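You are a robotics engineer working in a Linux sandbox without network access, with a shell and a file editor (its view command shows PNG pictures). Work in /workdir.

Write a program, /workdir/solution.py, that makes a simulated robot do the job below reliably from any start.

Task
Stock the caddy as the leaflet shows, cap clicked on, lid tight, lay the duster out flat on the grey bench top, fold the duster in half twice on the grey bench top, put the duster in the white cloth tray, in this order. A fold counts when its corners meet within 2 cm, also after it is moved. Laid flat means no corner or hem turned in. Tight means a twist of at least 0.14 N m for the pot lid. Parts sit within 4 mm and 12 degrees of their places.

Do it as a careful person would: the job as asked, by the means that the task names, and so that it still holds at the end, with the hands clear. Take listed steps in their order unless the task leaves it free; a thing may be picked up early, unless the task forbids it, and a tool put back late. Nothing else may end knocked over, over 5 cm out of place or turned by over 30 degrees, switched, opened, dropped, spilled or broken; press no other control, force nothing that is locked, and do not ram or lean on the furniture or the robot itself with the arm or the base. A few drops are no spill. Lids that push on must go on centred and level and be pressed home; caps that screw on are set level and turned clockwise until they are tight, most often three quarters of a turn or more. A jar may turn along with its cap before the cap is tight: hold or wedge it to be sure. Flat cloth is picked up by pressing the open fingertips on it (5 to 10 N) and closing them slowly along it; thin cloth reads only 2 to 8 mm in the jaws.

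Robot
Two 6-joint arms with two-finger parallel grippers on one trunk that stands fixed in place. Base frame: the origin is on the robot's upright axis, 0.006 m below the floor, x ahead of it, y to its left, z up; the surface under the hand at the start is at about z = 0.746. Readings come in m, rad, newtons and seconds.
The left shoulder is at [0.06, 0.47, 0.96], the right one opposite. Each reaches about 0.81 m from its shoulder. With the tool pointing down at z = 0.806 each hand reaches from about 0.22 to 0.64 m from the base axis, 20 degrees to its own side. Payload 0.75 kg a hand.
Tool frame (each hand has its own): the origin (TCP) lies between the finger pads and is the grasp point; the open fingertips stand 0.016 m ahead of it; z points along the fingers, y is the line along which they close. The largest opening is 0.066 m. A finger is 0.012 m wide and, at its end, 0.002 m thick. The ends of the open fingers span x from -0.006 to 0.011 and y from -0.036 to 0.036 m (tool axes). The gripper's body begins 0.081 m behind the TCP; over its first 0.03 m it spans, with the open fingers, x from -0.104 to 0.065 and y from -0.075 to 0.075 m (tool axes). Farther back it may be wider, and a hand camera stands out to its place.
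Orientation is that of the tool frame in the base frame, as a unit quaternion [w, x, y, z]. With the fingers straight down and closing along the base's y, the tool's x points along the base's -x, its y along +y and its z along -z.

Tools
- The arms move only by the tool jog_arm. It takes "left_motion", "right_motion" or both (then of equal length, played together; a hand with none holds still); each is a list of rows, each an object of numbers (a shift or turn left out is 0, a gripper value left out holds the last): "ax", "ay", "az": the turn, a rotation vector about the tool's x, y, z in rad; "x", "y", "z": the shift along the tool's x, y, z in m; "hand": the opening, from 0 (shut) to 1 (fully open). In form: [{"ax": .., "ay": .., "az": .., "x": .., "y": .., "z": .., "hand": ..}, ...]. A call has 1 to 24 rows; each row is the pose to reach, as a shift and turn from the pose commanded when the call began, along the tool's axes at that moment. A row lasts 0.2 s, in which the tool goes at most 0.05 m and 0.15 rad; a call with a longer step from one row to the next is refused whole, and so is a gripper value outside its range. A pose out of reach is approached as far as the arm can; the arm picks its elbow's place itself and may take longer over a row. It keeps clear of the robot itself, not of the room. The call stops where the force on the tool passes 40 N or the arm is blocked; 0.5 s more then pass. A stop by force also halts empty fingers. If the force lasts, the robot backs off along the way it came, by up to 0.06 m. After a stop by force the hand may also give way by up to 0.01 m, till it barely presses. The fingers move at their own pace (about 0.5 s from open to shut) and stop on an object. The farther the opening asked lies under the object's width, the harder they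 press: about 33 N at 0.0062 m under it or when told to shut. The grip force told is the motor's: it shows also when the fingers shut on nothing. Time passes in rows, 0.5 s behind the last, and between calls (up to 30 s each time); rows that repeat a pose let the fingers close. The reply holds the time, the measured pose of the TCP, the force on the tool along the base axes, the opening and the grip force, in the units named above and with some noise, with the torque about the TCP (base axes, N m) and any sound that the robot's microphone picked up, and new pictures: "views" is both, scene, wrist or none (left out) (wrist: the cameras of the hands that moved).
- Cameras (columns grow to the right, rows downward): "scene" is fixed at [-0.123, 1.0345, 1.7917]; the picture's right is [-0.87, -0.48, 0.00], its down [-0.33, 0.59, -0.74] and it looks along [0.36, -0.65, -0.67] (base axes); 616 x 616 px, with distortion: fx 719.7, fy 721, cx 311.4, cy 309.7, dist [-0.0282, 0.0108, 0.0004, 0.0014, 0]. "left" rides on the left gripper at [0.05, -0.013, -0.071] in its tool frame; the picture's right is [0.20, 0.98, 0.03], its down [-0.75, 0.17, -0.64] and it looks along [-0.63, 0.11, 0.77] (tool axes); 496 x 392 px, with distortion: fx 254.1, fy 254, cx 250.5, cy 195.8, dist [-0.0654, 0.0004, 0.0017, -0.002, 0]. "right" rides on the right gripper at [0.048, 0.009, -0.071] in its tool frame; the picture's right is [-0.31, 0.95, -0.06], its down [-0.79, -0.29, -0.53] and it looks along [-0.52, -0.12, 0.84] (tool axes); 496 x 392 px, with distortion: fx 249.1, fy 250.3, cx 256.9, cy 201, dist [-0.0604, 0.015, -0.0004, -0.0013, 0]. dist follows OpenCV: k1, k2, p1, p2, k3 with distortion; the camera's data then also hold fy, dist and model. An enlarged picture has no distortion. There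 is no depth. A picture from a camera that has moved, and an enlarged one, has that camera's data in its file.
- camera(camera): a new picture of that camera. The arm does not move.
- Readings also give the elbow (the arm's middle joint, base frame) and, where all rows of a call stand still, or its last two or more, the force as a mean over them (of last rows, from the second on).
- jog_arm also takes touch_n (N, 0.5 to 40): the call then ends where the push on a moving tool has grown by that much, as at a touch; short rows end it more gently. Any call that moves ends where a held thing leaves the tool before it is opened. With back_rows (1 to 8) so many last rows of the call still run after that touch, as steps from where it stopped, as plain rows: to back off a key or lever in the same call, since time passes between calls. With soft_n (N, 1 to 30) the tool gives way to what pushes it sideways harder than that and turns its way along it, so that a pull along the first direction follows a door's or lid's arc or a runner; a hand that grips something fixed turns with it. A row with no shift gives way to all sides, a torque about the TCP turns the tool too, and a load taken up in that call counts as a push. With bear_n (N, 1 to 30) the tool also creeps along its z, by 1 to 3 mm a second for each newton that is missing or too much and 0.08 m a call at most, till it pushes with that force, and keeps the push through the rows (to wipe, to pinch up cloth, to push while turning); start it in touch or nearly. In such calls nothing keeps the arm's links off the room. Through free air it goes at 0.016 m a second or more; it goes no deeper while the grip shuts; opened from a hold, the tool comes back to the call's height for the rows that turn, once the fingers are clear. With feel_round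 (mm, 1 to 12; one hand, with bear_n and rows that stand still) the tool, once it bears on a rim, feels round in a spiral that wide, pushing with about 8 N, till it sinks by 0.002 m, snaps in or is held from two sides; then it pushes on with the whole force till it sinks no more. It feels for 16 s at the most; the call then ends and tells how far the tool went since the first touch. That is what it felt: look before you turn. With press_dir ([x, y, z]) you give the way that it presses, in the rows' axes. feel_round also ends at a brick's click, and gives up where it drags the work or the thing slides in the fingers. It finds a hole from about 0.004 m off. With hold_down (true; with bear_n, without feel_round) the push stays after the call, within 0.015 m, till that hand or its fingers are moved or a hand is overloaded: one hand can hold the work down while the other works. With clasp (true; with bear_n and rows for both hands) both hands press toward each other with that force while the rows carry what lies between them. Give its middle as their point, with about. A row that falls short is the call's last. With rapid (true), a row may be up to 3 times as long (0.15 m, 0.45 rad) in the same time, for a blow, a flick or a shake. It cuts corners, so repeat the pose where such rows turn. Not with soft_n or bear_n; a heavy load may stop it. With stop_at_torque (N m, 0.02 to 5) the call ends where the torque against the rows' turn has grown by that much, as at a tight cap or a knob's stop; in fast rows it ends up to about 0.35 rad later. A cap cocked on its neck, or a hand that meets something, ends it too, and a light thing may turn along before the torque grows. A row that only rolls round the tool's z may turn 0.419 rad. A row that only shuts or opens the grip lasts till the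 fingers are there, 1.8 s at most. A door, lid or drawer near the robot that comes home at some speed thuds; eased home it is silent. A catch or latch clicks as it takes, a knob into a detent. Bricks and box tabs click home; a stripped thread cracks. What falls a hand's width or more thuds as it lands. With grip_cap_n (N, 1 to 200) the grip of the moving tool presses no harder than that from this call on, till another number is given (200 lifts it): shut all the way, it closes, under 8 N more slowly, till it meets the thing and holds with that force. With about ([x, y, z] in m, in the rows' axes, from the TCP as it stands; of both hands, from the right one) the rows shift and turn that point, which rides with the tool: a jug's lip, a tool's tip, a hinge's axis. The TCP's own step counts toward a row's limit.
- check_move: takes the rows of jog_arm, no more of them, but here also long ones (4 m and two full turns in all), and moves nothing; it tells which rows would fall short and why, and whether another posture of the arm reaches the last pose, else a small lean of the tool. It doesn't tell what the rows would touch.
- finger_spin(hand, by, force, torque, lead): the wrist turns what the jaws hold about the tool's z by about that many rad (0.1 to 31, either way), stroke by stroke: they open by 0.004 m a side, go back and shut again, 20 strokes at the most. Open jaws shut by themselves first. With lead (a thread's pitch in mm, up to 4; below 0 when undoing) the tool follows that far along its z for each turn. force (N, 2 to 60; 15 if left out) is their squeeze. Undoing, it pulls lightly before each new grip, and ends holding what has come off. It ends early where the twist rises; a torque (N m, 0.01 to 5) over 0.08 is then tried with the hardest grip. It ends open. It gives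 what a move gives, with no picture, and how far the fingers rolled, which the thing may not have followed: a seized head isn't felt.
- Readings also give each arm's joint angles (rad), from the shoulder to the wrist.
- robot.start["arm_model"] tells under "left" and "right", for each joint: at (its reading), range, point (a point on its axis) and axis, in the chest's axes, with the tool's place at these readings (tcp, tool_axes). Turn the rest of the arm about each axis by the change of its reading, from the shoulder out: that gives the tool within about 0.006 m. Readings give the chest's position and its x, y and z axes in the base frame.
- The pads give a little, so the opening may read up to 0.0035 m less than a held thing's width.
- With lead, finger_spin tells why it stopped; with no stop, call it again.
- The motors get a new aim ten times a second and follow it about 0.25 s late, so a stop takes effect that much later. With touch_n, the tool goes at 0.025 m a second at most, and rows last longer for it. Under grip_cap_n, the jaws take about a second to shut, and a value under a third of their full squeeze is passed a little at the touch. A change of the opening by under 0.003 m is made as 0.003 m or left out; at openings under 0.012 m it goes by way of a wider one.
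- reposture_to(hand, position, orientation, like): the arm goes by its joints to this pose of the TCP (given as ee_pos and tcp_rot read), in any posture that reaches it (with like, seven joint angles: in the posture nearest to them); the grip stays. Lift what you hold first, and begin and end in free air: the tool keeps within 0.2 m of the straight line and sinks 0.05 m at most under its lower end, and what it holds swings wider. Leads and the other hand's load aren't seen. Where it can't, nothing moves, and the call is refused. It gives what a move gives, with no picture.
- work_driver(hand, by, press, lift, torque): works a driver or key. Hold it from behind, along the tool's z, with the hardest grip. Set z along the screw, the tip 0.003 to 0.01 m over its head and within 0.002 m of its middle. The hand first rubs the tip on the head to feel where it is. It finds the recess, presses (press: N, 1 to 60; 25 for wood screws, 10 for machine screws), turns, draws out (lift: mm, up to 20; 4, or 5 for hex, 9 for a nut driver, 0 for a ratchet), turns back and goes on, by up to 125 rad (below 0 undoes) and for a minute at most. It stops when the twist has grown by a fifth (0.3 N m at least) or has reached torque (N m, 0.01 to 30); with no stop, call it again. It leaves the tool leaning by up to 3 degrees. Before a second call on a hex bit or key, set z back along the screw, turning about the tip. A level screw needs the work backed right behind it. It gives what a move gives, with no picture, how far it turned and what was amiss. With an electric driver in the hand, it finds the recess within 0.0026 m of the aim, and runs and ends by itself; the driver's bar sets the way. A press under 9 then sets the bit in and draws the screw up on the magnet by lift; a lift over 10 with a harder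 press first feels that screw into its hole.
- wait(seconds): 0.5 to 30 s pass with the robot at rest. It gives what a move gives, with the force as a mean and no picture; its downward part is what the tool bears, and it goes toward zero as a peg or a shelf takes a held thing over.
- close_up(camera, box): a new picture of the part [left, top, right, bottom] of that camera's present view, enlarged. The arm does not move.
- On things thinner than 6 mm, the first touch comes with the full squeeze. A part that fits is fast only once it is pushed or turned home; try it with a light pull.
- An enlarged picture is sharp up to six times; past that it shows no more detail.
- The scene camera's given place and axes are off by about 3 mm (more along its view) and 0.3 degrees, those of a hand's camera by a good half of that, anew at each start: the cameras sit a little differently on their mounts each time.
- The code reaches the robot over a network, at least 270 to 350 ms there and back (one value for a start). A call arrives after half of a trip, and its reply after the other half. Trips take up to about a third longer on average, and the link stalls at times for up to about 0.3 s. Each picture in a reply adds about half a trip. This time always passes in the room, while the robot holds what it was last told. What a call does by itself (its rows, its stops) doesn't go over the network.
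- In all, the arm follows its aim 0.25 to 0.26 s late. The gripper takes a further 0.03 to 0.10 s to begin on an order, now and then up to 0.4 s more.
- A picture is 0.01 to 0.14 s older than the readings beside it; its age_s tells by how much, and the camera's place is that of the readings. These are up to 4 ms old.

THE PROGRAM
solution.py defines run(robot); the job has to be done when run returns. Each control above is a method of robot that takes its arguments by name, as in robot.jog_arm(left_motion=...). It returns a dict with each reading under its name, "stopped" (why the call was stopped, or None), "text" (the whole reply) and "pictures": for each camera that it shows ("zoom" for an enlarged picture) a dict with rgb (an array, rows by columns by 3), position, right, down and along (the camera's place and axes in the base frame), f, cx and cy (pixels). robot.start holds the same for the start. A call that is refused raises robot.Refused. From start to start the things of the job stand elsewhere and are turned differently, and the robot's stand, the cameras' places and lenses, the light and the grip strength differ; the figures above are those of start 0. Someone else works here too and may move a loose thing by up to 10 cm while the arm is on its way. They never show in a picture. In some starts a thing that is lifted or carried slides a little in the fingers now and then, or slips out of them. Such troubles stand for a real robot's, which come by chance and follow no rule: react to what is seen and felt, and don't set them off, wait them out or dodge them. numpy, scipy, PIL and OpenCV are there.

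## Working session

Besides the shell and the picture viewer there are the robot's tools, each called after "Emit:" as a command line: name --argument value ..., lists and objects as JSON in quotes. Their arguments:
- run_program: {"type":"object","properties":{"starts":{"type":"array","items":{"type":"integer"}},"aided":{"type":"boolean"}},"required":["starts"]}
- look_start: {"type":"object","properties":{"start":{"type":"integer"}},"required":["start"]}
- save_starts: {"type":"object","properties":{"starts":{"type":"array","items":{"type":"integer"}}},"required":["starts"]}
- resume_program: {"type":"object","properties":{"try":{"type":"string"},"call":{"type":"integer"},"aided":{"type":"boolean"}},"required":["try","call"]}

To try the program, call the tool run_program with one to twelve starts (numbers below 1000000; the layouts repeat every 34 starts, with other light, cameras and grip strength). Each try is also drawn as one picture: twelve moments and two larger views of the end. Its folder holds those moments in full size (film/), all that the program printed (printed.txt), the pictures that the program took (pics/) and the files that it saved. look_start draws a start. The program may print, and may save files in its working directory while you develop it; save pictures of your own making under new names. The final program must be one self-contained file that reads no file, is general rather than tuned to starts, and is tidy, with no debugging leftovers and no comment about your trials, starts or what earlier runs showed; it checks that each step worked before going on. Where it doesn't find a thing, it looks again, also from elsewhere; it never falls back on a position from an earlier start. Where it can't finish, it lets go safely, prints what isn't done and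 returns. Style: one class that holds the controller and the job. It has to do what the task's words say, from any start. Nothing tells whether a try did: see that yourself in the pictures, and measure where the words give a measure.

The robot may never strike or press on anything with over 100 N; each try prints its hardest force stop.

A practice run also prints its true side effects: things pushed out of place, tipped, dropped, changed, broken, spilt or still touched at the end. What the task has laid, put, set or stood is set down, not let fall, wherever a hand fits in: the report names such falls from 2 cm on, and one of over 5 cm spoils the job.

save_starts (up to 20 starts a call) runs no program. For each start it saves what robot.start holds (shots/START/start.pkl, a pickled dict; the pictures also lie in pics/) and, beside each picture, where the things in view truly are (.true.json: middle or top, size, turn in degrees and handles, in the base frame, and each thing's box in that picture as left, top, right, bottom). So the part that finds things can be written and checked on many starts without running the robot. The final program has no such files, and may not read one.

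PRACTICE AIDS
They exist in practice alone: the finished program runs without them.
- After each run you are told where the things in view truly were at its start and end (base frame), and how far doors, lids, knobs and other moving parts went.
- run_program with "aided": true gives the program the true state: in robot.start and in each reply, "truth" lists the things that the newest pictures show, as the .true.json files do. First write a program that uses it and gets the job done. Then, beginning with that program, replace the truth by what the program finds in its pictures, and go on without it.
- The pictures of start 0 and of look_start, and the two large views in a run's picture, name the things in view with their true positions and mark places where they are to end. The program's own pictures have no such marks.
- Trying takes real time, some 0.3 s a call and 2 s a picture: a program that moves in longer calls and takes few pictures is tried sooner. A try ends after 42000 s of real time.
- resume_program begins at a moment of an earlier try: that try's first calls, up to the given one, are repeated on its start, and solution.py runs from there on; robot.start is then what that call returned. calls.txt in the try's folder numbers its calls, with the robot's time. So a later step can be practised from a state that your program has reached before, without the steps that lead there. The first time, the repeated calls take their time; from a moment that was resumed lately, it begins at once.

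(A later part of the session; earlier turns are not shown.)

View /workdir/tmp/o.png

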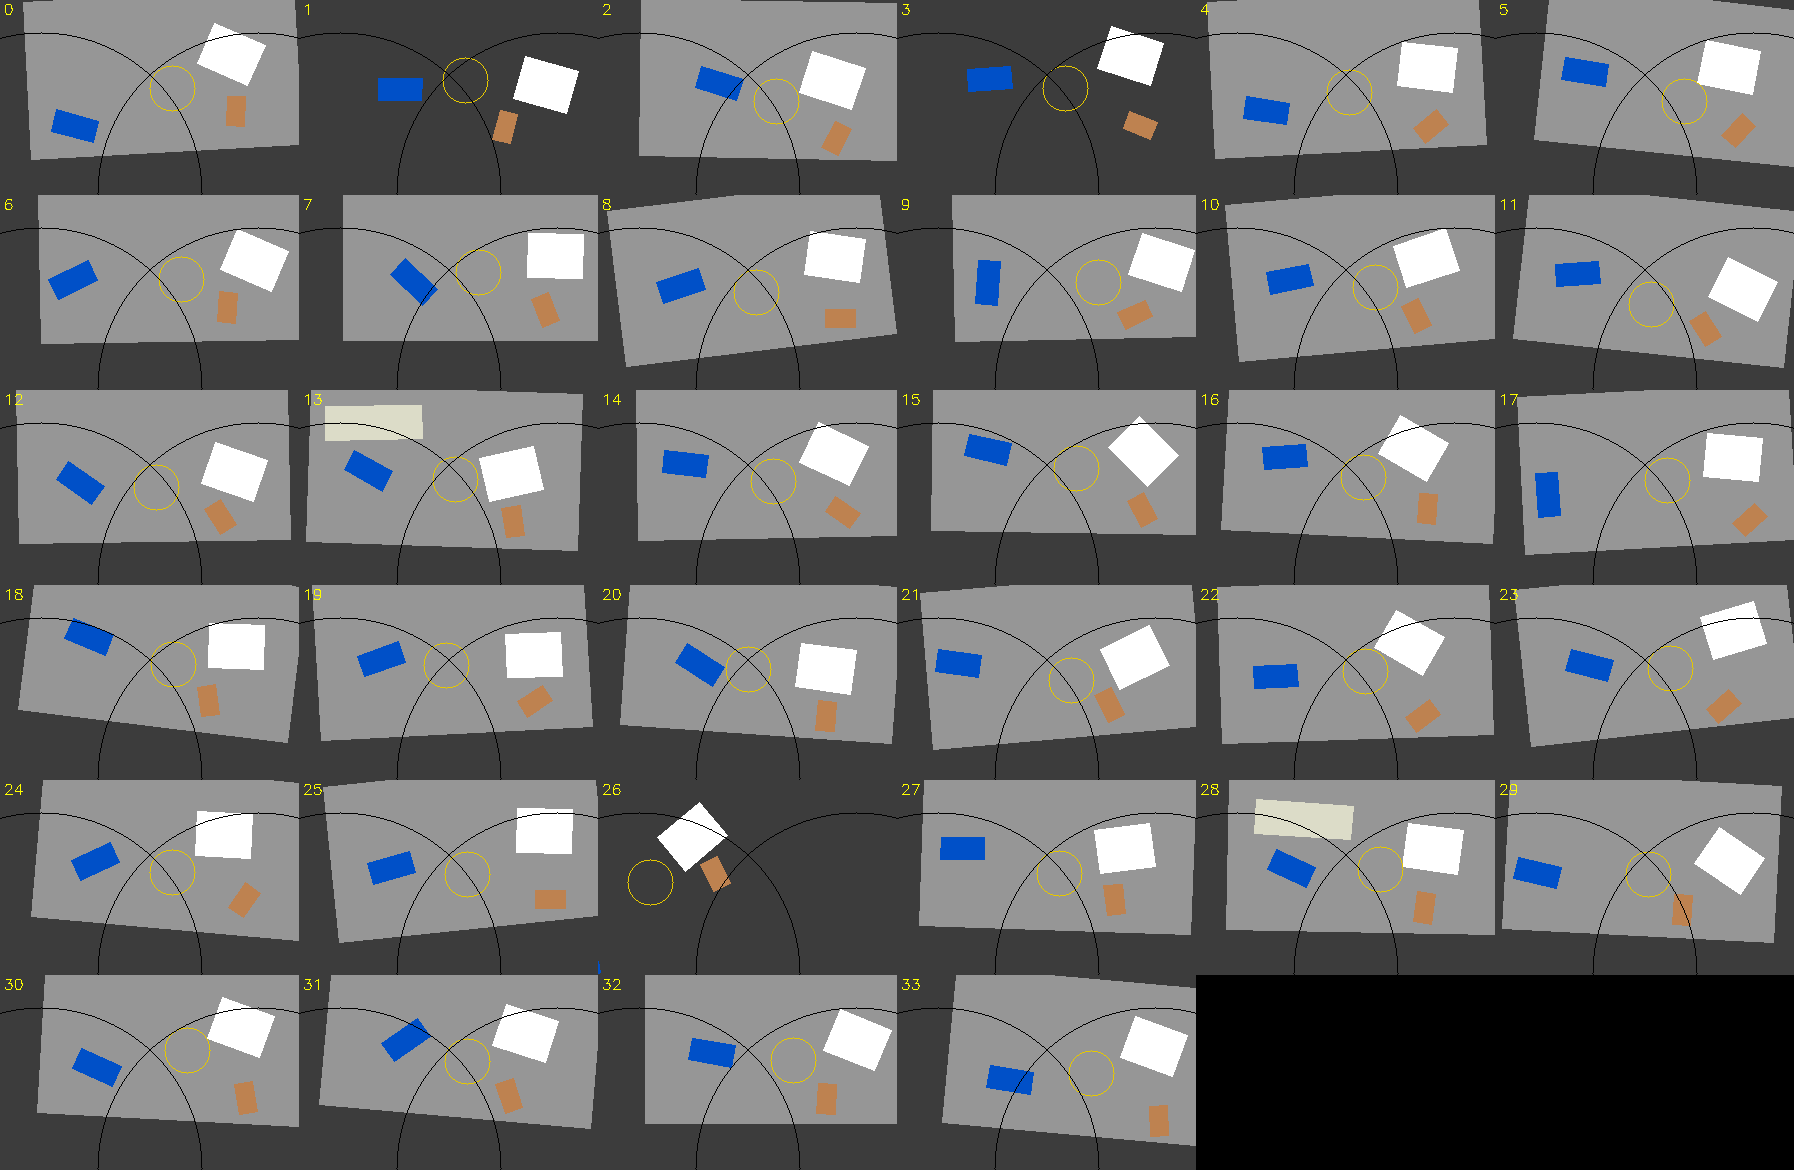

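```bash
cd /workdir && python - <<'E'
from dev.util import *
V=views('031_start17');print([(n,V[n][1]['args']['camera']) for n in V if n>585])
E
python tmp/show.py 5 380 031_start17:592,595,596,602,609,612,617,624,627,630
```

```text
[(586, 'left'), (587, 'right'), (593, 'scene'), (596, 'left'), (597, 'right'), (602, 'scene'), (604, 'right'), (610, 'scene'), (613, 'right'), (617, 'scene'), (619, 'right'), (624, 'right'), (627, 'scene'), (630, 'right'), (634, 'scene')]
```

View /workdir/tmp/o.png

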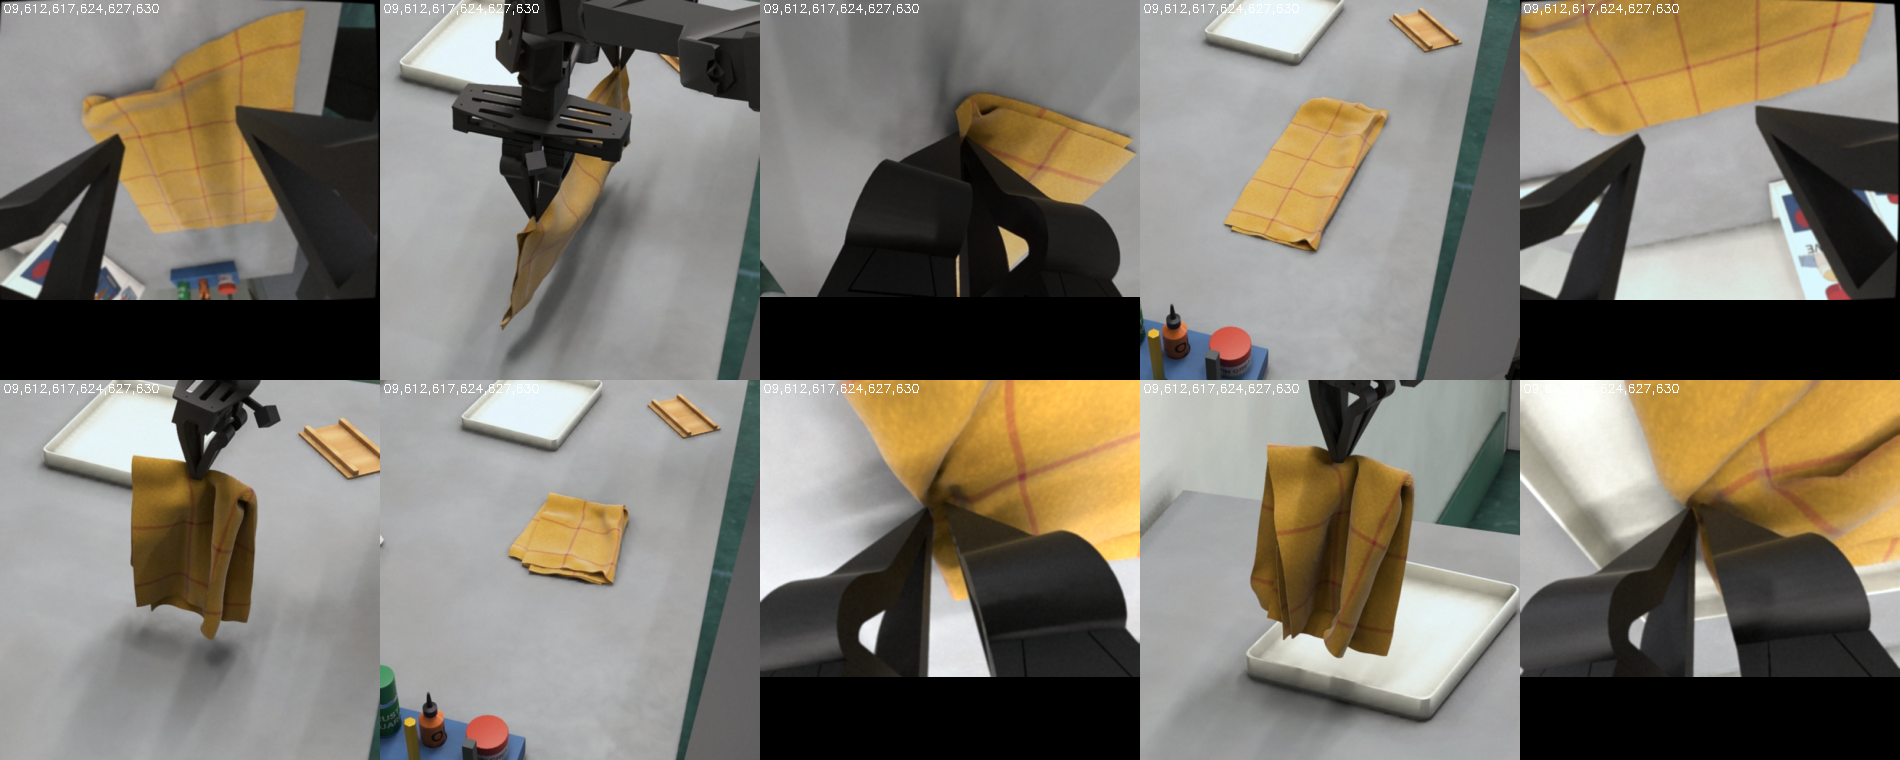

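```bash
cd /workdir && cat src/50_find.py | sed -n 1,182p; sed -n '/def ease/,/^    def [a-z_]*(self, hand, load/p' src/60_stock.py | head -30; cat dev/ed.py
```

```text
    # ------------------------------------------------------------ finding things

    def work_area(self, cell):
        spots = level_grid(np.array([0.48, 0.0, self.level]), 0.85, cell).reshape(-1, 3)
        reach = np.min([length(flat(spots - SHOULDER[hand])) for hand in HANDS], 0)
        return spots[(reach < 0.86) & (spots[:, 0] > 0.1)]

    def extent(self, name, frame=None, margin=0.0):
        """The corners of a box round a thing."""
        frame = self.place[name] if frame is None else frame
        if name == "leaflet":
            return carry(frame, box_corners((LEAFLET_WIDTH + 2 * margin, 0.146 + 2 * margin, 0.27)) + [0, 0.073, 0])
        size = BOXES[name] if name in BOXES else (2 * RADIUS[name], 2 * RADIUS[name], HEIGHT[name])
        return carry(frame, box_corners(np.array(size) + [2 * margin, 2 * margin, 0]))

    def on_leaflet(self, view, points):
        """Whether points show against the leaflet, whose prints look like the things."""
        if "leaflet" not in self.place:
            return np.zeros(len(points), bool)
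        local = inverse(self.place["leaflet"])
        eye, points = carry(local, view["eye"]), carry(local, points)
        normal = np.cross(EX, unit(LEAFLET_RISE))
        hits = eye + (points - eye) * (eye @ normal / np.maximum((eye - points) @ normal, 1e-6))[:, None]
        return (np.abs(hits[:, 0]) < LEAFLET_WIDTH / 2) & (hits[:, 2] > 0) & (points @ normal < 0.01)

    def guesses(self, name, view, centres):
        """Likely poses of a thing that stands on the bench."""
        outline = outline_of(name)
        if name == "leaflet":
            probe = np.array([0.03, -0.13, 0.06])
        else:
            probe = self.extent(name, np.eye(4))[0, 2] * (0.32 if name in ("can", "oil") else 1.0) * UP
            centres = centres[~self.on_leaflet(view, centres + probe) & (self.bench_margin(centres) > 0)]
            if name in BOXES and "duster" in self.place:
                centres = centres[length(centres - self.place["duster"][:3, 3]) > 0.13]
        colour = cv2.dilate(tint(view, outline(EX + UP)[0][2]), np.ones((3, 3) if name in BANDS else (25, 25)))
        front = RADIUS[name] * unit(flat(view["eye"] - centres)) if name in ("can", "oil") else 0.0
        centres = centres[sample(colour, project(view, centres + probe + front)) > 0.15]
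        if name == "oil":
            unlike_cap = cv2.erode(np.maximum(view["hsv"][..., 2] - 0.3, 2 * view["hsv"][..., 1:].prod(-1)), np.ones((3, 3)))
            centres = centres[sample(unlike_cap, project(view, centres + 0.078 * UP)) < 0.3]
        if not len(centres):
            return []
        if name in BANDS:
            return likely_poses(view, outline, centres, [0.0], 0.003)
        if name == "leaflet":
            return likely_poses(view, outline, centres, np.arange(-2.5, -0.6, 0.1), 0.008)
        size = BOXES[name]
        grid = level_grid(centres.mean(0) + 0.8 * probe, np.abs(centres - centres.mean(0)).max() + size[0], 0.005)
        chart = sample(np.minimum(tint(view, outline(UP)[0][2]), 1), project(view, grid))
        chart *= ~self.on_leaflet(view, grid.reshape(-1, 3)).reshape(chart.shape)
        allowed, found = np.zeros(chart.shape, bool), []
        allowed[tuple(np.round((centres - grid[0, 0])[:, 1::-1] / 0.005).astype(int).T)] = True
        for _ in range(3):
            score, top = match_pattern(chart, grid, lambda x, y: slab_pattern(x, y, size), 0.7 * max(size) + 0.02,
                                       np.arange(0, np.pi, 0.1), allowed)[0]
            found.append((score, shifted(top, -0.8 * probe)))
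            chart *= length(grid - top[:3, 3]) > 0.7 * max(size)
        return found

    def confirm(self, name, camera, guess, doubt=0.02):
        """Look closely where a thing is thought to stand; gives how well it fits, and its pose."""
        view = self.look(camera, self.extent(name, guess, doubt))
        found = self.guesses(name, view, level_grid(guess[:3, 3], doubt, 0.002 if name in BANDS else 0.005).reshape(-1, 3))
        if not found:
            return 0.0, guess
        small = name in BANDS
        frame, shares, _ = fit_pose([view], outline_of(name), found[0][1], [0, 0, 0.1 * (not small), 0.01, 0.01, 0],
                                    (0.004, 0.002, 0.001) if small else (0.012, 0.007, 0.004))
        self.note('confirm', name, camera, found[0][0], shares[0], frame[:3, 3] * 1000, np.degrees(bearing(frame[:, 0])), self.miss(name, frame))  #D
        self.draw(view, outline_of(name), frame, name)  #D
        return (shares[0] if small else found[0][0]), frame

    def search_duster(self, view):
        grid = level_grid(np.array([0.48, 0.0, self.level + 0.015]), 0.85, 0.005)
        chart = sample(tint(view, "cloth"), project(view, grid)) * (self.bench_margin(grid) > -0.02)
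        chart = cv2.GaussianBlur(chart * ~self.on_leaflet(view, grid.reshape(-1, 3)).reshape(chart.shape), (0, 0), 11)
        self.note('duster', chart.max(), self.miss('duster', pose(np.eye(3), grid.reshape(-1, 3)[chart.argmax()])))  #D
        if chart.max() > 0.55:
            self.place["duster"] = pose(self.bench[:3, :3], grid.reshape(-1, 3)[chart.argmax()] - 0.015 * UP)

    def shows_other(self, name, view, frame):
        """Whether a thing at this pose would show where another of a like colour is known to be."""
        line = self.extent(name, frame).mean(0) - view["eye"]
        points = view["eye"] + np.outer((self.level + np.linspace(0, 0.08, 17) - view["eye"][2]) / line[2], line)
        return any(distance_to(other, self.place[other], points).min() < 0.003
                   for group in LOOK_ALIKES if name in group for other in group if other != name and other in self.place)

    def search(self, name, camera, view):
        """Look for a thing all over a view, and note its place if it is there."""
        if name == "duster":
            return self.search_duster(view)
        guesses = [(score * (0.55 if self.shows_other(name, view, guess) else 1.0), guess)
                   for score, guess in self.guesses(name, view, self.work_area(0.004 if name in BANDS else 0.008))]
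        best = (0.0, None)
        for score, guess in sorted(guesses, key=lambda entry: -entry[0])[:3]:
            if score > {"oil": 0.3}.get(name, 0.4 if name in BANDS else 0.25) and best[0] < 0.72:
                best = max(best, self.confirm(name, camera, guess), key=lambda entry: entry[0])
                self.note('   first', score)  #D
        least = {"pot": 0.7, "can": 0.55, "oil": 0.55}.get(name, 0.6 if name in BANDS else 0.3)
        if best[0] > least - 0.04 * min(self.mishaps, 4):
            self.place[name] = best[1]

    def hover(self, hand, target, distance, yaw=0.0, lean=0.0):
        """Bring a hand's camera over a place, as nearly from above as the arm allows."""
        for more in np.arange(0, 1.3, 0.1):
            way = bearing(target - SHOULDER[hand])
            q = self.posture(hand, self.viewing_pose(hand, target, pointing_down(way + yaw, lean + more, way),
                                                     distance * (1 + 0.4 * more)))
            if joint_room(q) > 0.05 and self.clearance(hand, q) > 0.03:
                self.travel(hand, q, OPENING)
                return True
        return False

    def nearer_hand(self, place):
        return min(HANDS, key=lambda hand: length(place - SHOULDER[hand]))

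    def outlooks(self, near):
        """Ever new views of the bench, as (camera, view), beginning near a place."""
        area = self.work_area(0.05)
        area = area[(self.bench_margin(area) > 0) & (area[:, 0] < 0.72)]
        nearness = 0.12 + np.exp(-(length(area - near) / 0.25) ** 2)
        self.park(np.repeat(area, np.round(8 * nearness).astype(int), 0))
        yield "scene", self.look("scene")
        spot = near
        for count in itertools.count():
            hand = self.nearer_hand(spot)
            if not self.held[hand] and self.hover(hand, spot, 0.34, 0.6 * (count % 3 - 1)):
                yield hand, self.look(hand)
            nearness *= 1 - 0.9 * np.exp(-(length(area - spot) / 0.17) ** 2)
            spot = area[(np.exp(-(length(area[:, None] - area) / 0.12) ** 2) @ nearness).argmax()]
            if count > 30:
                return

    def survey(self, names, near, limit=9):
        """Look for things that stand on the bench until all are found."""
        for name in names:
            self.place.pop(name, None)
        for camera, view in itertools.islice(self.outlooks(near), limit):
            for name in names:
                if name not in self.place:
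                    self.search(name, camera, view)
            if all(name in self.place for name in names):
                break

    def track_rest(self, views, anew=False):
        """Correct the tool rest's place if it shows in some close views."""
        if "rest" not in self.place:
            return
        guesses, outline = [self.place["rest"]], outline_of("rest")
        centres = level_grid(guesses[0][:3, 3], 0.055, 0.005).reshape(-1, 3)
        guesses += [likely_poses(view, outline, centres, np.arange(0, np.pi, 0.07), 0.003)[0][1] for view in views if anew]
        score, frame = max((polish(views, outline, guess, [0, 0, 0.08, 0.005, 0.007, 0], 0 * UP) for guess in guesses),
                           key=lambda entry: entry[0])
        self.note('rest', score, self.miss('rest', frame), np.degrees(bearing(frame[:, 0])))  #D
        if score > 0.3:
            self.place["rest"] = frame

    def lines_tray(self, name, frame):
        """Whether a stone at this pose would only be the shadow along the tray."""
        return name == "stone" and "tray" in self.place and np.abs(
            distance_to("tray", self.place["tray"], carry(frame, [0.02 * UP, 0.08 * UP]))).max() < 0.018

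    def find_bars(self, names, near):
        """Look from two sides for bars that lie near a place."""
        hand, views = self.nearer_hand(near), []
        centre = flat(near) + (self.level + 0.014) * UP
        for yaw in (-0.7, 0.7):
            if self.hover(hand, centre, 0.32 + 0.02 * (self.mishaps % 3), yaw + 0.3 * np.sin(2 * self.mishaps)):
                views.append(self.look(hand, centre + 0.17 * heading(np.arange(8) * np.pi / 4)))
        for name in names if views else ():
            guesses = [frame for view in views for score, frame in lying_poses(view, name, centre, 0.14)
                       if score > 0.2 and not self.lines_tray(name, frame)]
            score, frame = max((polish(views, outline_of(name), guess, [0.06, 0.06, 0.1, 0.003, 0.006, 0.003],
                                       0.05 * UP) for guess in guesses), key=lambda entry: entry[0], default=(0, None))
            self.note('bar', name, score, frame is not None and self.miss(name, frame))  #D
            if score > {"brush": 0.28, "rod": 0.33, "stone": 0.46}[name]:
                lowest = carry(frame, [0.02 * UP, 0.08 * UP])[:, 2].min() - RADIUS[name]
                self.place[name] = shifted(frame, max(0.0, self.level - lowest) * UP)
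        if views:
            self.track_rest(views, anew=True)
    def ease(self, hand, tool, width, skip, load=None, rises=(0.02, 0.045, 0.075), least=0.0005):
        """How good a pose is that is reached from above: the more, the better; None if it won't do."""
        q = self.posture(hand, tool)
        if joint_room(q) < -0.07 or carry(tool, hand_points(width))[:, 2].min() < self.level - 0.003:
            return None
        way = [q] + [self.posture(hand, shifted(tool, rise * UP)) for rise in rises]
        room = min(map(joint_room, way))
        gap = min(self.clearance(hand, p, width, (*skip, "bench", "duster"), load) for p in way)
        if gap < least or room < -0.07 or np.abs(way[-1] - q).max() > 0.8:
            return None
        return (min(gap, 0.015) * 50 + min(room, 0.2) + 15 * min(room, 0.0) - 0.08 * (abs(q[3]) + abs(q[5]))
                - 2 * max(0.0, 0.95 - q[2]))

    def best_hold(self, hand, load):
def sub(f,a,b,n=1):
    f='/workdir/src/'+f if '/' not in f else f
    s=open(f).read();assert a in s,(f,a);open(f,'w').write(s.replace(a,b,n))
def put(f,name,text):
    """replace the function or method `name` by text"""
    import re
    f='/workdir/src/'+f if '/' not in f else f
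    s=open(f).read();m=re.search(r'^( *)(@staticmethod\n *)?def '+name+r'\(',s,re.M);assert m,(f,name)
    e=re.compile(r'\n+(?= {0,%d}\S)'%len(m[1])).search(s,m.end())
    open(f,'w').write(s[:m.start()]+text.strip('\n')+(s[e.start():] if e else '\n'))
```

```bash
cd /workdir && python - <<'E'
from dev.ed import *
put('50_find.py','hover','''
    def outlook(self, hand, target, distance, yaw=0.0):
        """A posture from which a hand's camera sees a place as nearly from above as the arm allows, or None."""
        way = bearing(target - SHOULDER[hand])
        for lean in np.arange(0, 1.3, 0.1):
            q = self.posture(hand, self.viewing_pose(hand, target, pointing_down(way + yaw, lean, way),
                                                     distance * (1 + 0.4 * lean)))
            if joint_room(q) > 0.05 and self.clearance(hand, q) > 0.03:
                return q
        return None

    def hover(self, hand, target, distance, yaw=0.0):
        q = self.outlook(hand, target, distance, yaw)
        if q is not None:
            self.travel(hand, q, OPENING)
        return q is not None
''')
put('35_plan.py','park','''
    def park(self, points, right=None):
        """Take both arms out of the scene camera's way to some points; the right one may be told where to."""
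        goals = {hand: self.resting_posture(hand, points) for hand in HANDS}
        if right is not None and not self.hidden("right", right, points):
            goals["right"] = right
        paths = {hand: self.route(hand, q) for hand, q in goals.items() if np.abs(q - self.q[hand]).max() > 0.05}
        if paths:
            self.follow(paths, {hand: OPENING for hand in paths if not self.held[hand]})
''')
f='70_cloth.py'
put(f,'see_duster','''
    def see_duster(self):
        """The duster's rim on the bench: what both the scene camera and the right hand's camera see covered."""
        for half in (0.27, 0.27, 0.45, 0.3):
            centre = self.place["duster"][:3, 3]
            grid, aside = level_grid(centre + 0.002 * UP, half, 0.0015), centre - 0.09 * EY
            self.park(level_grid(centre, 0.22, 0.04).reshape(-1, 3),
                      self.outlook("right", aside, 0.4, np.pi / 2 - bearing(aside - SHOULDER["right"])))
            view, second = self.look("scene", centre + half * heading(np.arange(12) * np.pi / 6)), self.look("right")
            bare = cv2.erode(1 - tint(second, "black"), np.ones((5, 5))) * (1 - tint(second, "cloth"))
            share = np.minimum(self.cloth_share(view, grid), 1 - sample(bare, project(second, grid)))
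            mask = (cv2.GaussianBlur(share, (0, 0), 1) > 0.5).astype(np.uint8)
            for step in (cv2.MORPH_CLOSE, cv2.MORPH_OPEN):
                mask = cv2.morphologyEx(mask, step, np.ones((5, 5) if step == cv2.MORPH_CLOSE else (3, 3)))
            contour = max(cv2.findContours(mask, cv2.RETR_EXTERNAL, cv2.CHAIN_APPROX_NONE)[0], key=cv2.contourArea, default=None)
            if contour is None or cv2.contourArea(contour) < 3000:
                continue
            rim = even_ring(ndimage.gaussian_filter1d(grid[contour[:, 0, 1], contour[:, 0, 0]], 1, axis=0, mode="wrap"))
            rim = rim - 0.002 * UP
            self.place["duster"] = pose(np.eye(3), (rim.min(0) + rim.max(0)) / 2)
            if in_picture(view, project(view, rim), 5).all() and np.abs(rim - centre).max() < half - 0.005:
                self.cloth_note(view, rim)  #D
                return rim
        raise RuntimeError("the duster was not found")
''')
sub(f,'''                spots = tip + 0.022 * inward - np.outer(np.arange(0.052, 0.08, 0.002), outward[hand] - 0.7 * inward)
                spot = spots[np.minimum(ring_depth(rim, spots), 0.018).argmax()]
''','''                spots = tip - 0.05 * outward[hand] + np.outer(np.arange(0.02, 0.05, 0.002), inward)
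                spot = spots[np.minimum(ring_depth(rim, spots), 0.012).argmax()]
''')
put(f,'iron','')
put(f,'spread_duster','''
    def spread_duster(self):
        hangs = 0
        for _ in range(8):
            rim = self.see_duster()
            self.mark('seen')  #D
            if self.lies_square(rim, DUSTER_SIZE[1::-1], (-0.025, 0.02), 0.015) or hangs == 3:
                return rim
            grips = self.hem_grips(rim)
            if grips:
                self.hang_and_lay(rim, *grips)
                hangs += 1
            else:
                self.pull_out(rim)
        raise RuntimeError("the duster doesn't lie flat")
''')
sub(f,'''        self.sweep([self.raised(ends, drop + 0.02, ways, -drop - 0.05), self.raised(ends, 0.018, ways, -0.025),
                    self.raised(ends, 0.006)], 0.014)
''','''        self.sweep([self.raised(ends, height, ways, -back) for height, back in (
            (drop + 0.025, drop + 0.09), (drop - 0.01, drop + 0.05), (drop - 0.035, drop), (0.018, 0.025), (0.006, 0))], 0.014)
''')
sub(f,"self.raised(ends, 0.08, ways, 0.035)","self.raised(ends, 0.08, ways, 0.028)")
sub(f,"self.site[:3, 3] + 0.06 * way","self.site[:3, 3] + 0.08 * way")
sub(f,"self.site[:3, 3] + 0.1 * way","self.site[:3, 3] + 0.12 * way")
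sub(f,"self.pinch(stances, 0.045)","self.pinch(stances, NIP)")
put(f,'put_away','''
    def put_away(self):
        """Take the folded duster by its last crease and draw it over the rim into the tray."""
        rim = self.see_duster()
        box, tray = rim_box(rim), self.place["tray"]
        loose, crease = sorted([(box[1] + box[2]) / 2, (box[3] + box[0]) / 2], key=lambda spot: -spot[1])
        hand, outward = "right", unit(crease - loose)
        spot, drop = crease - 0.02 * outward, length(crease - loose) - 0.02
        way = tray[:3, 0] * np.sign(tray[:3, 0] @ outward)
        move = shifted(hinge(swing(outward, way), spot), tray[:3, 3] + 0.075 * way + 0.005 * UP - spot)
        stance = self.stance(hand, spot, outward, [shifted(move, 0.03 * UP)])
        if not stance:
            raise RuntimeError("the tray is out of reach")
        stances = self.take_aim({hand: stance[1]}, rim)
        self.pinch(stances, 0.034, {hand: outward})
        self.sweep([self.raised(stances, drop + 0.06, {hand: outward}, -0.6 * drop),
                    self.raised({hand: move @ stances[hand]}, drop + 0.06, {hand: way}, -drop - 0.09)])
        self.look('scene', self.tips(hand)[:3, 3] - 0.2 * UP + box_corners((0.2, 0.2, 0.2)))  #D
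        self.place["duster"] = tray
        self.lay_down({hand: move @ stances[hand]}, way, drop)
        self.see_duster()
''')
sub('90_job.py','''        self.call("wait", seconds=1.0)
''','''        self.call("wait", seconds=1.0)
        laden = {hand: self.tips(hand) for hand in HANDS if self.site is not None and self.holds_cloth(hand)}
        if laden:
            self.sweep([{hand: shifted(tips, min(0.0, self.level + 0.03 - tips[2, 3]) * UP) for hand, tips in laden.items()}])
''')
E
grep -n "hover(" src/*.py | grep -v "def "
cat > tmp/y3.py <<'E'
def experiment(j):
    global NIP
    NIP = .045 if int(abs(j.scene_frame[0,3])*1e5)%2 else .032
    j.note('NIP',NIP)
    if not j.seated:
        j.achieve(j.prepare,tries=3);j.mark('cal')
        for n in SEATS:
            j.achieve(j.stock,n,tries=6)
            if n=='lid': j.achieve(j.tighten_lid,tries=2);j.mark('tight')
        j.park(j.caddy_corners());j.mark('stocked')
    j.achieve(j.find_tray,tries=2);j.achieve(j.clear_site,tries=2);j.mark('site')
    j.achieve(j.spread_duster,tries=2);j.mark('flat')
    j.fold_lengthwise();j.mark('fold1');j.fold_across();j.mark('fold2');j.put_away();j.mark('end')
E
python build.py tmp/y3.py && python -m pyflakes solution.py 2>/dev/null | head
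```

```text
src/50_find.py:134:            if not self.held[hand] and self.hover(hand, spot, 0.34, 0.6 * (count % 3 - 1)):
src/50_find.py:175:            if self.hover(hand, centre, 0.32 + 0.02 * (self.mishaps % 3), yaw + 0.3 * np.sin(2 * self.mishaps)):
src/70_cloth.py:352:        if self.hover(hand, guess[:3, 3], 0.42):
```

Emit:
resume_program --try "028_start17" --call 364 --aided true

```text
start 17: the program ran to its end; ended at 896 s after 100 calls; force stops 0; side effects: polishing cloth is still touched; picture: runs/033_start17/film.png
truly, at the start (base frame, m): care caddy middle [0.447, 0.421, 0.752], turned -176.0 degrees; spray can middle [0.344, 0.3, 0.787], turned -62.0 degrees; grease pot middle [0.417, 0.064, 0.763], turned -90.0 degrees; oil bottle middle [0.582, 0.212, 0.787], turned -16.0 degrees; wire brush middle [0.379, -0.407, 0.75], turned -100.0 degrees; brass rod middle [0.337, -0.397, 0.753], turned -137.0 degrees; polishing stone middle [0.29, -0.384, 0.749], turned -136.0 degrees; can cap middle [0.518, 0.177, 0.75], turned -3.0 degrees; pot lid middle [0.34, -0.014, 0.743], turned 128.0 degrees; duster middle [0.508, -0.099, 0.755], its own corners [[0.42, -0.053, 0.737], [0.438, -0.172, 0.737], [0.585, -0.078, 0.737], [0.544, 0.025, 0.737]], 28% lying open; grey bench top top [0.559, -0.054, 0.737], turned -87.0 degrees; white cloth tray top [0.609, -0.384, 0.741], turned -95.0 degrees; cloth tray middle [0.609, -0.384, 0.749], turned -95.0 degrees; tool rest middle [0.337, -0.456, 0.743], turned -137.0 degrees
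truly, at the end (base frame, m): care caddy middle [0.447, 0.422, 0.752], turned -177.0 degrees; spray can middle [0.511, 0.407, 0.794], turned -41.0 degrees; grease pot middle [0.389, 0.399, 0.77], turned 146.0 degrees; oil bottle middle [0.453, 0.404, 0.794], turned 2.0 degrees; wire brush middle [0.509, 0.456, 0.799], turned -177.0 degrees; brass rod middle [0.45, 0.453, 0.799], turned 21.0 degrees; polishing stone middle [0.386, 0.45, 0.794], turned 93.0 degrees; can cap middle [0.511, 0.407, 0.838], turned 19.0 degrees; pot lid middle [0.389, 0.399, 0.793], turned -70.0 degrees; duster middle [0.411, 0.002, 0.745], its own corners [[0.31, 0.186, 0.737], [0.285, -0.169, 0.737], [0.47, -0.136, 0.737], [0.511, 0.175, 0.737]], 79% lying open; grey bench top top [0.559, -0.054, 0.737], turned -87.0 degrees; white cloth tray top [0.609, -0.384, 0.741], turned -95.0 degrees; cloth tray middle [0.609, -0.384, 0.749], turned -95.0 degrees; tool rest middle [0.337, -0.456, 0.743], turned -137.0 degrees; leaflet middle [0.776, 0.287, 0.869], turned -87.0 degrees
^^^^^^^^^^^^^^^^^^^^^^^^^^^^^^^^^^^^^
              self.site[:3, 3] + 0.08 * way)
              ^^^^^^^^^^^^^^^^^^^^^^^^^^^^^^
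  File "solution.py", line 2216, in fold
    self.sweep([self.raised(stances, drop + 0.045)])
    ~~~~~~~~~~^^^^^^^^^^^^^^^^^^^^^^^^^^^^^^^^^^^^^^
  File "solution.py", line 2008, in sweep
    self.follow(paths, widths, touching)
    ~~~~~~~~~~~^^^^^^^^^^^^^^^^^^^^^^^^^
  File "solution.py", line 844, in follow
    raise RuntimeError(reply["stopped"])
RuntimeError: stopped in row 3 (right hand): the held thing left the tool; the commanded pose is now the measured one
```

```bash
cd /workdir && grep -v MARK runs/033_start17/notes.txt | cut -c1-190 | head -60; python tmp/cl.py 7 270 '033_start17'; python - <<'E'
from dev.util import *
V=views('033_start17');print([(n,V[n][1]['args']['camera'][0]) for n in V])
E
```

```text
STATE (np.float64(0.0010449489742782232), -1799034639.7243712, '/workdir/runs/028_start17/state_364_stocked.pkl')
[364 668.5] NIP 0.032
[367 671.4] tray 0.4665 ('vs truth', [6.1, -0.2, 0.5], -95.0, 0) 85.3334
[367 671.4] site 0.0 [ 0.  0. -0.] [ 0.42 -0.01  0.73] 0.0
[370 677.9] cloth area 0.258 sides [178. 121. 191. 171.] dent 31 | (0.28, 61) [[416, -52, 0], [433, -171, 0], [581, -78, 0], [540, 25, 0]] 
[370 677.9] PULL left [ 0.42 -0.07] [-0.09  0.21]
[373 689.6] aim left [1.61 2.34] 0.9331
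[376 698.3] rub left [ 2.8 -3.2 -0.1] [ 5.59 -7.14  5.16]
[381 709.0] cloth area 0.39 sides [208. 179. 186. 246.] dent 23 | (0.41, 50) [[330, 147, 0], [325, -31, 0], [533, -31, 0], [555, 63, 0]] 
[381 709.0] PULL right [ 0.34 -0.02] [-0.02 -0.12]
[383 714.6] aim right [ 0.76 -0.06] 0.9709
[386 722.4] rub right [3.2 4.3 2.1] [0.99 5.16 2.98]
[390 727.2] cloth area 0.546 sides [294. 220. 181. 241.] dent 19 | (0.56, 37) [[294, 135, 0], [309, -148, 1], [531, -26, 0], [555, 62, 0]] 
[390 727.2] hem 1.483 -1.0 [0.3  0.13] 0.7026 [ 0.32 -0.15] 0.0 [True, True]
[393 735.8] aim left [-1.29  1.82] 1.0
[394 735.8] aim right [ 1.13 -1.23] 0.9659
[398 744.3] pinch left 4.5 0.005 [-2.7  6.  10.3] [2.04 2.78 1.43] [0.32 0.08] lean 0.0
[398 744.3] pinch right 4.5 0.0071 [-2.2 -5.3 12.9] [ 5.14 -0.48  3.79] [ 0.35 -0.1 ] lean 0.0
[402 753.7]    span 0.2358 [ 0.4 -3.2 -1.9] [7.2 7.7 2.4]
[411 775.4] cloth area 0.757 sides [332. 223. 280. 269.] dent 15 | (0.77, 26) [[280, 156, 0], [272, -171, 3], [439, -137, 0], [548, 134, 0]] 
[411 775.4] hem 2.7311 -1.0 [0.29 0.15] 0.8772 [ 0.28 -0.17] 0.0512 [True, True]
[414 783.8] aim left [-1.29  1.69] 1.0
[415 783.8] aim right [ 0.2  -3.07] 1.0
[419 792.8] pinch left 4.5 0.0044 [-2.8  5.6 11.7] [4.89 2.58 1.5 ] [0.31 0.1 ] lean 0.0
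[419 792.8] pinch right 4.5 0.0021 [-2.  -5.7 13.2] [5.76 0.53 3.08] [ 0.31 -0.12] lean 0.0
[423 802.3]    span 0.2454 [-3.4 -1.2 -3.8] [6.5 8.7 1.6]
[432 824.0] cloth area 0.85 sides [358. 252. 281. 277.] dent 14 | (0.86, 26) [[278, 173, 2], [290, -177, 0], [445, -132, 0], [549, 146, 0]] 
[432 824.0] hem 3.134 -1.0 [0.28 0.17] 0.8717 [ 0.29 -0.18] 0.6459 [True, True]
[435 832.1] aim left [-0.95  1.37] 1.0
[436 832.1] aim right [ 0.82 -3.6 ] 1.0
[440 840.6] pinch left 4.5 0.0034 [-2.2  5.3  9.7] [3.65 4.29 1.38] [0.3  0.12] lean 0.0
[440 840.6] pinch right 4.5 0.0021 [-1.5 -4.6  8.8] [ 4.45 -1.02  2.94] [ 0.31 -0.13] lean 0.0
[444 849.5]    span 0.2732 [-2.3 -2.4 -2.9] [-0.9  2.9 -2.4]
[452 870.4] cloth area 0.851 sides [360. 261. 282. 263.] dent 12 | (0.86, 26) [[284, 175, 0], [278, -175, 0], [460, -135, 0], [545, 158, 0]] 
[455 872.9] cloth area 0.85 sides [360. 262. 282. 262.] dent 12 | (0.86, 26) [[284, 175, 0], [278, -175, 0], [460, -135, 0], [545, 158, 0]] 
[458 881.1] aim left [-0.64  1.25] 0.9957
[459 881.1] aim right [1.62 0.27] 1.0
[463 894.9] pinch left 4.5 0.0032 [-1.8  0.4 10.3] [-0.96 -1.59  1.26] [0.42 0.14] lean 0.0
[463 894.9] pinch right 4.5 0.0019 [-2.4 -1.6  9. ] [4.33 2.66 3.87] [ 0.41 -0.13] lean 0.0
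[464 896.3]    >> jog_arm stopped in row 3 (right hand): the held thing left the tool; the commanded pose is now the measured one | 
[464 896.3] Traceback (most recent call last):
  File "solution.py", line 2430, in run
    try: experiment(job)
         ~~~~~~~~~~^^^^^
  File "solution.py", line 2446, in experiment
    j.fold_lengthwise();j.mark('fold1');j.fold_across();j.mark('fold2');j.put_away();j.mark('end')
    ~~~~~~~~~~~~~~~~~^^
  File "solution.py", line 2227, in fold_lengthwise
    self.fold(rim, {"left": left - 0.03 * along, "right": right + 0.03 * along}, way, DUSTER_SIZE[0] / 2 - 0.02,
    ~~~~~~~~~^^^^^^^^^^^^^^^^^^^^^^^^^^^^^^^^^^^^^^^^^^^^^^^^^^^^^^^^^^^^^^^^^^^^^^^^^^^^^^^^^^^^^^^^^^^^^^^^^^^
              self.site[:3, 3] + 0.08 * way)
              ^^^^^^^^^^^^^^^^^^^^^^^^^^^^^^
  File "solution.py", line 2216, in fold
    self.sweep([self.raised(stances, drop + 0.045)])
    ~~~~~~~~~~^^^^^^^^^^^^^^^^^^^^^^^^^^^^^^^^^^^^^^
  File "solution.py", line 2008, in sweep
    self.follow(paths, widths, touching)
    ~~~~~~~~~~~^^^^^^^^^^^^^^^^^^^^^^^^^
  File "solution.py", line 844, in follow
    raise RuntimeError(reply["stopped"])
[(365, 's'), (367, 'r'), (369, 's'), (370, 'r'), (373, 'l'), (380, 's'), (381, 'r'), (383, 'r'), (389, 's'), (390, 'r'), (393, 'l'), (394, 'r'), (403, 's'), (410, 's'), (411, 'r'), (414, 'l'), (415, 'r'), (424, 's'), (431, 's'), (432, 'r'), (435, 'l'), (436, 'r'), (445, 's'), (451, 's'), (452, 'r'), (454, 's'), (455, 'r'), (458, 'l'), (459, 'r')]
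```

View /workdir/tmp/o.png

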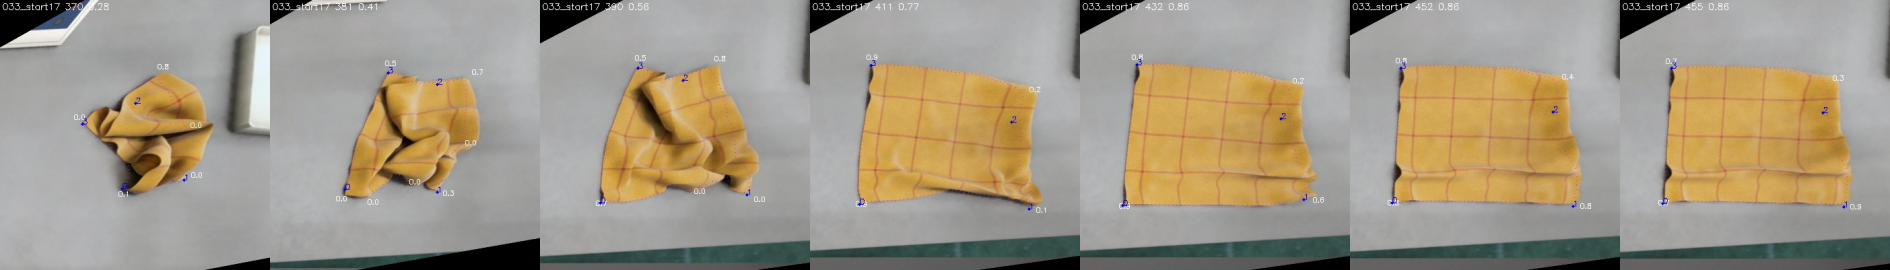

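```bash
cd /workdir && python - <<'E'
from dev.util import *
for r in ('030_start17','029_start20'):
  V=views(r);print([(n,V[n][1]['args']['camera'][0]) for n in V])
E
python tmp/show.py 5 380 033_start17:403,424,445,452,411 030_start17:400,420 029_start20:432,450
```

```text
[(366, 's'), (378, 's'), (398, 's'), (405, 's'), (417, 's'), (424, 's'), (436, 's'), (443, 's')]
[(381, 'l'), (389, 's'), (390, 's'), (391, 's'), (392, 's'), (393, 's'), (394, 's'), (396, 's'), (406, 's'), (416, 's'), (431, 's'), (437, 's'), (447, 's'), (453, 's')]
```

View /workdir/tmp/o.png

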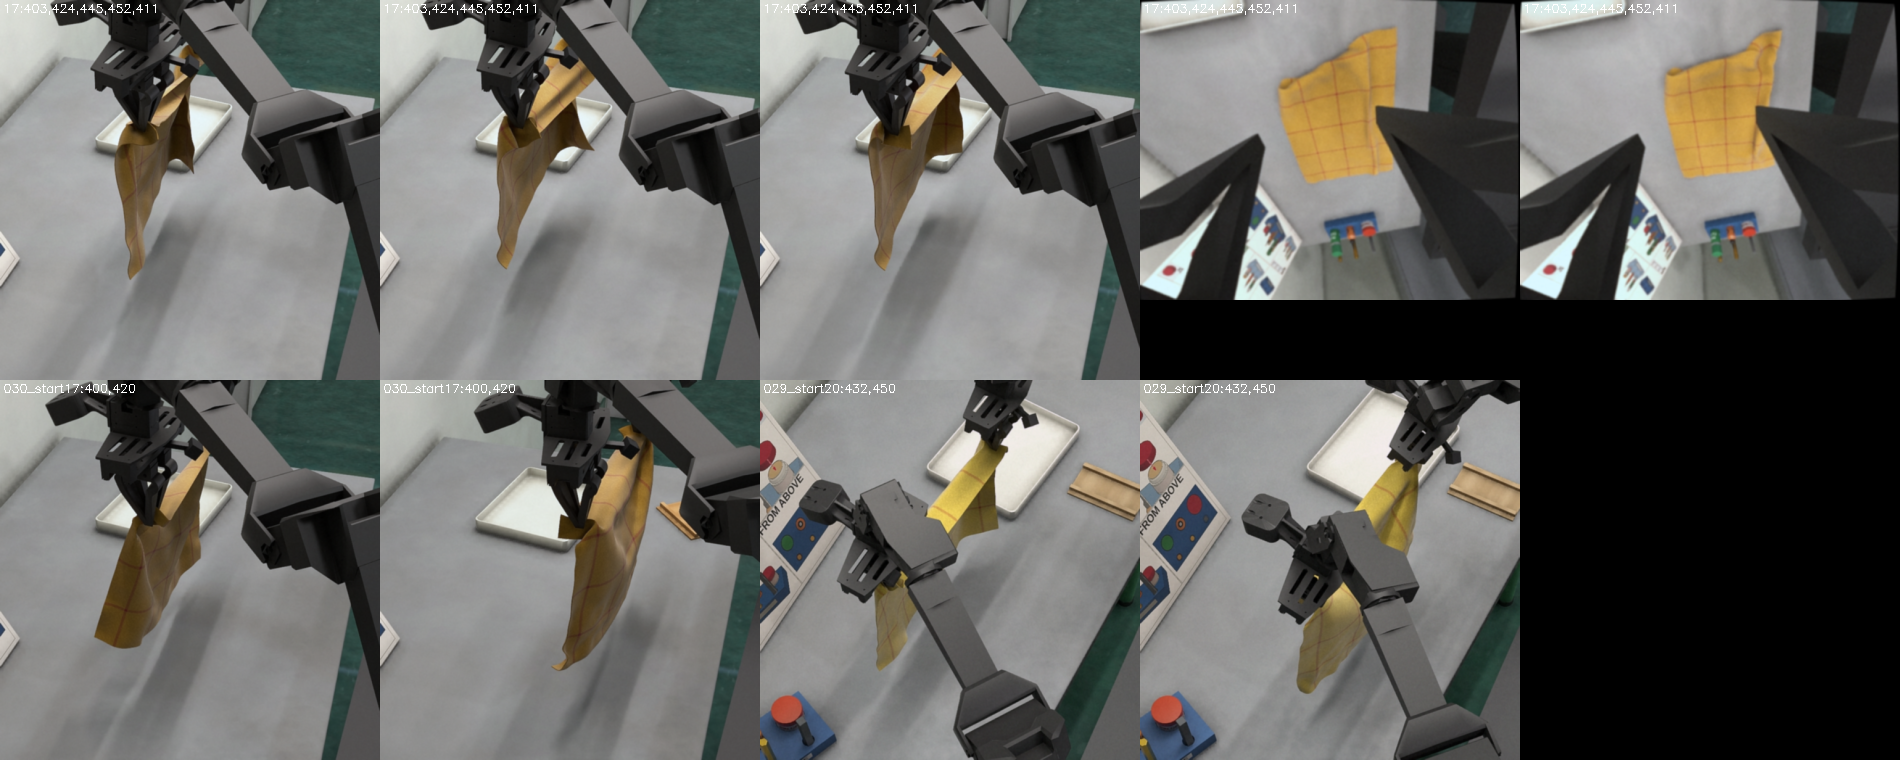

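```bash
cd /workdir && python - <<'E'
import pickle,glob
for r in sorted(glob.glob('runs/0[1-3]*')):
    try: L=pickle.load(open(r+'/log.pkl','rb'))
    except Exception: continue
    for a,b,c in zip(L,L[1:],L[2:]+[None]):
        s=b['reply'].get('stopped')
        if s and 'left the tool' in s:
            h='right' if 'right hand' in s else 'left'
            w=[e and e['reply'].get(h+'_grip_width') for e in (a,b,c)]
            if w[0] is not None and w[0]<.009: print(r,b.get('n'),s[:30],w,b['reply'][h+'_grasp_force'])
E
python tmp/show.py 2 600 $(ls runs/033_start17/film/* | tail -2)
```

```text
runs/033_start17 464 stopped in row 3 (right hand): [0.0019, 0.0, None] 0.0
```

View /workdir/tmp/o.png

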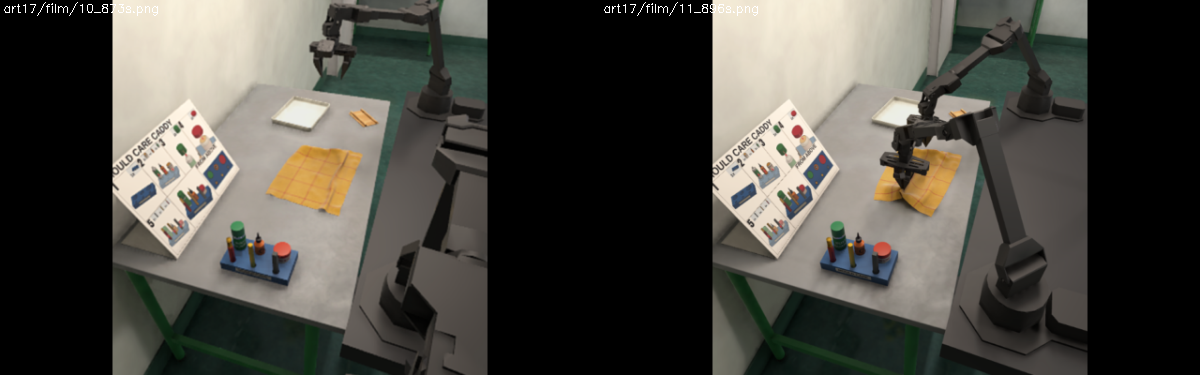

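```bash
cd /workdir && python - <<'E'
from dev.ed import *
f='70_cloth.py'
sub(f,'''                outward[hand] = -hem if square > 0.4 else unit(2 * tip - first[0] - second[0])
                spots = tip - 0.05 * outward[hand] + np.outer(np.arange(0.02, 0.05, 0.002), inward)
                spot = spots[np.minimum(ring_depth(rim, spots), 0.012).argmax()]
''','''                if square < 0.4:
                    hem, flank = unit(first[0] + second[0] - 2 * tip), inward
                spots = tip + 0.026 * flank + np.outer(np.arange(0.02, 0.05, 0.002), hem)
                spot = spots[np.minimum(ring_depth(rim, spots), 0.016).argmax()]
''')
sub(f,"self.stance(hand, spot, outward[hand], [pose(np.eye(3), 0.02 * outward[hand]), move])","self.stance(hand, spot, flank + inward, [move])")
sub(f,"side, stances, outward = -np.sign(inward @ self.site[:3, 0]), {}, {}","side, stances = -np.sign(inward @ self.site[:3, 0]), {}")
sub(f,"in stances.items()}, outward, side","in stances.items()}, side")
sub(f,"stances, the ways to the corners and the site's side; or None","the stances and the site's side that they go to, or None")
put(f,'hang_and_lay','''
    def hang_and_lay(self, rim, stances, side):
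        """Lift the duster by two corners, stretch the hem between them and draw it down on to the site."""
        self.take_aim(stances, rim)
        self.pinch(stances, 0.042)
        left, right = (stances[hand][:3, 3] for hand in HANDS)
        way = side * self.site[:3, 0]
        rotations = {hand: swing(tips[:3, 1], way * np.sign(tips[:3, 1] @ np.cross(left - right, UP) * side)) @ tips[:3, :3]
                     for hand, tips in stances.items()}

        def held(back, height, span):
            return {hand: pose(rotations[hand], carry(
                self.site, [side * (DUSTER_SIZE[0] / 2 - 0.04 - back), -SENSE[hand] * span / 2, height])) for hand in HANDS}

        span = max(length(left - right) - 0.02, 0.2)
        self.place["duster"] = self.site
        self.sweep([{hand: shifted(tips, 0.08 * UP + 0.01 * SENSE[hand] * unit(left - right)) for hand, tips in stances.items()},
                    held(0.14, 0.3, span)], 0.025)
        while span < 0.4 and self.span() > span - 0.007:
            self.check_hold(HANDS)
            span += 0.016
            self.sweep([held(0.14, 0.3, span)])
        span = self.span()
        self.note('   span', span, self.force('left'), self.force('right'))  #D
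        self.look('scene', carry(self.site, box_corners((0.2, 0.4, 0.32))))  #D
        self.sweep([held(0.3, 0.26, span), held(0.04, 0.02, span), held(0.0, 0.004, span)], 0.016)
        self.check_hold(HANDS)
        widths, ways = np.r_[0, np.linspace(0, 0.046, 7), 0.046], dict.fromkeys(HANDS, way)
        self.press(held(0.0, 0.0, span), widths, 3.0, ways, widths / 2)
        self.sweep([self.raised(held(0.0, 0.07, span), 0.0, ways, 0.023)], touching=False)
''')
E
sed -i 's/NIP = .*/NIP = .045/' tmp/y3.py; python build.py tmp/y3.py
```

```text
(no output)
```

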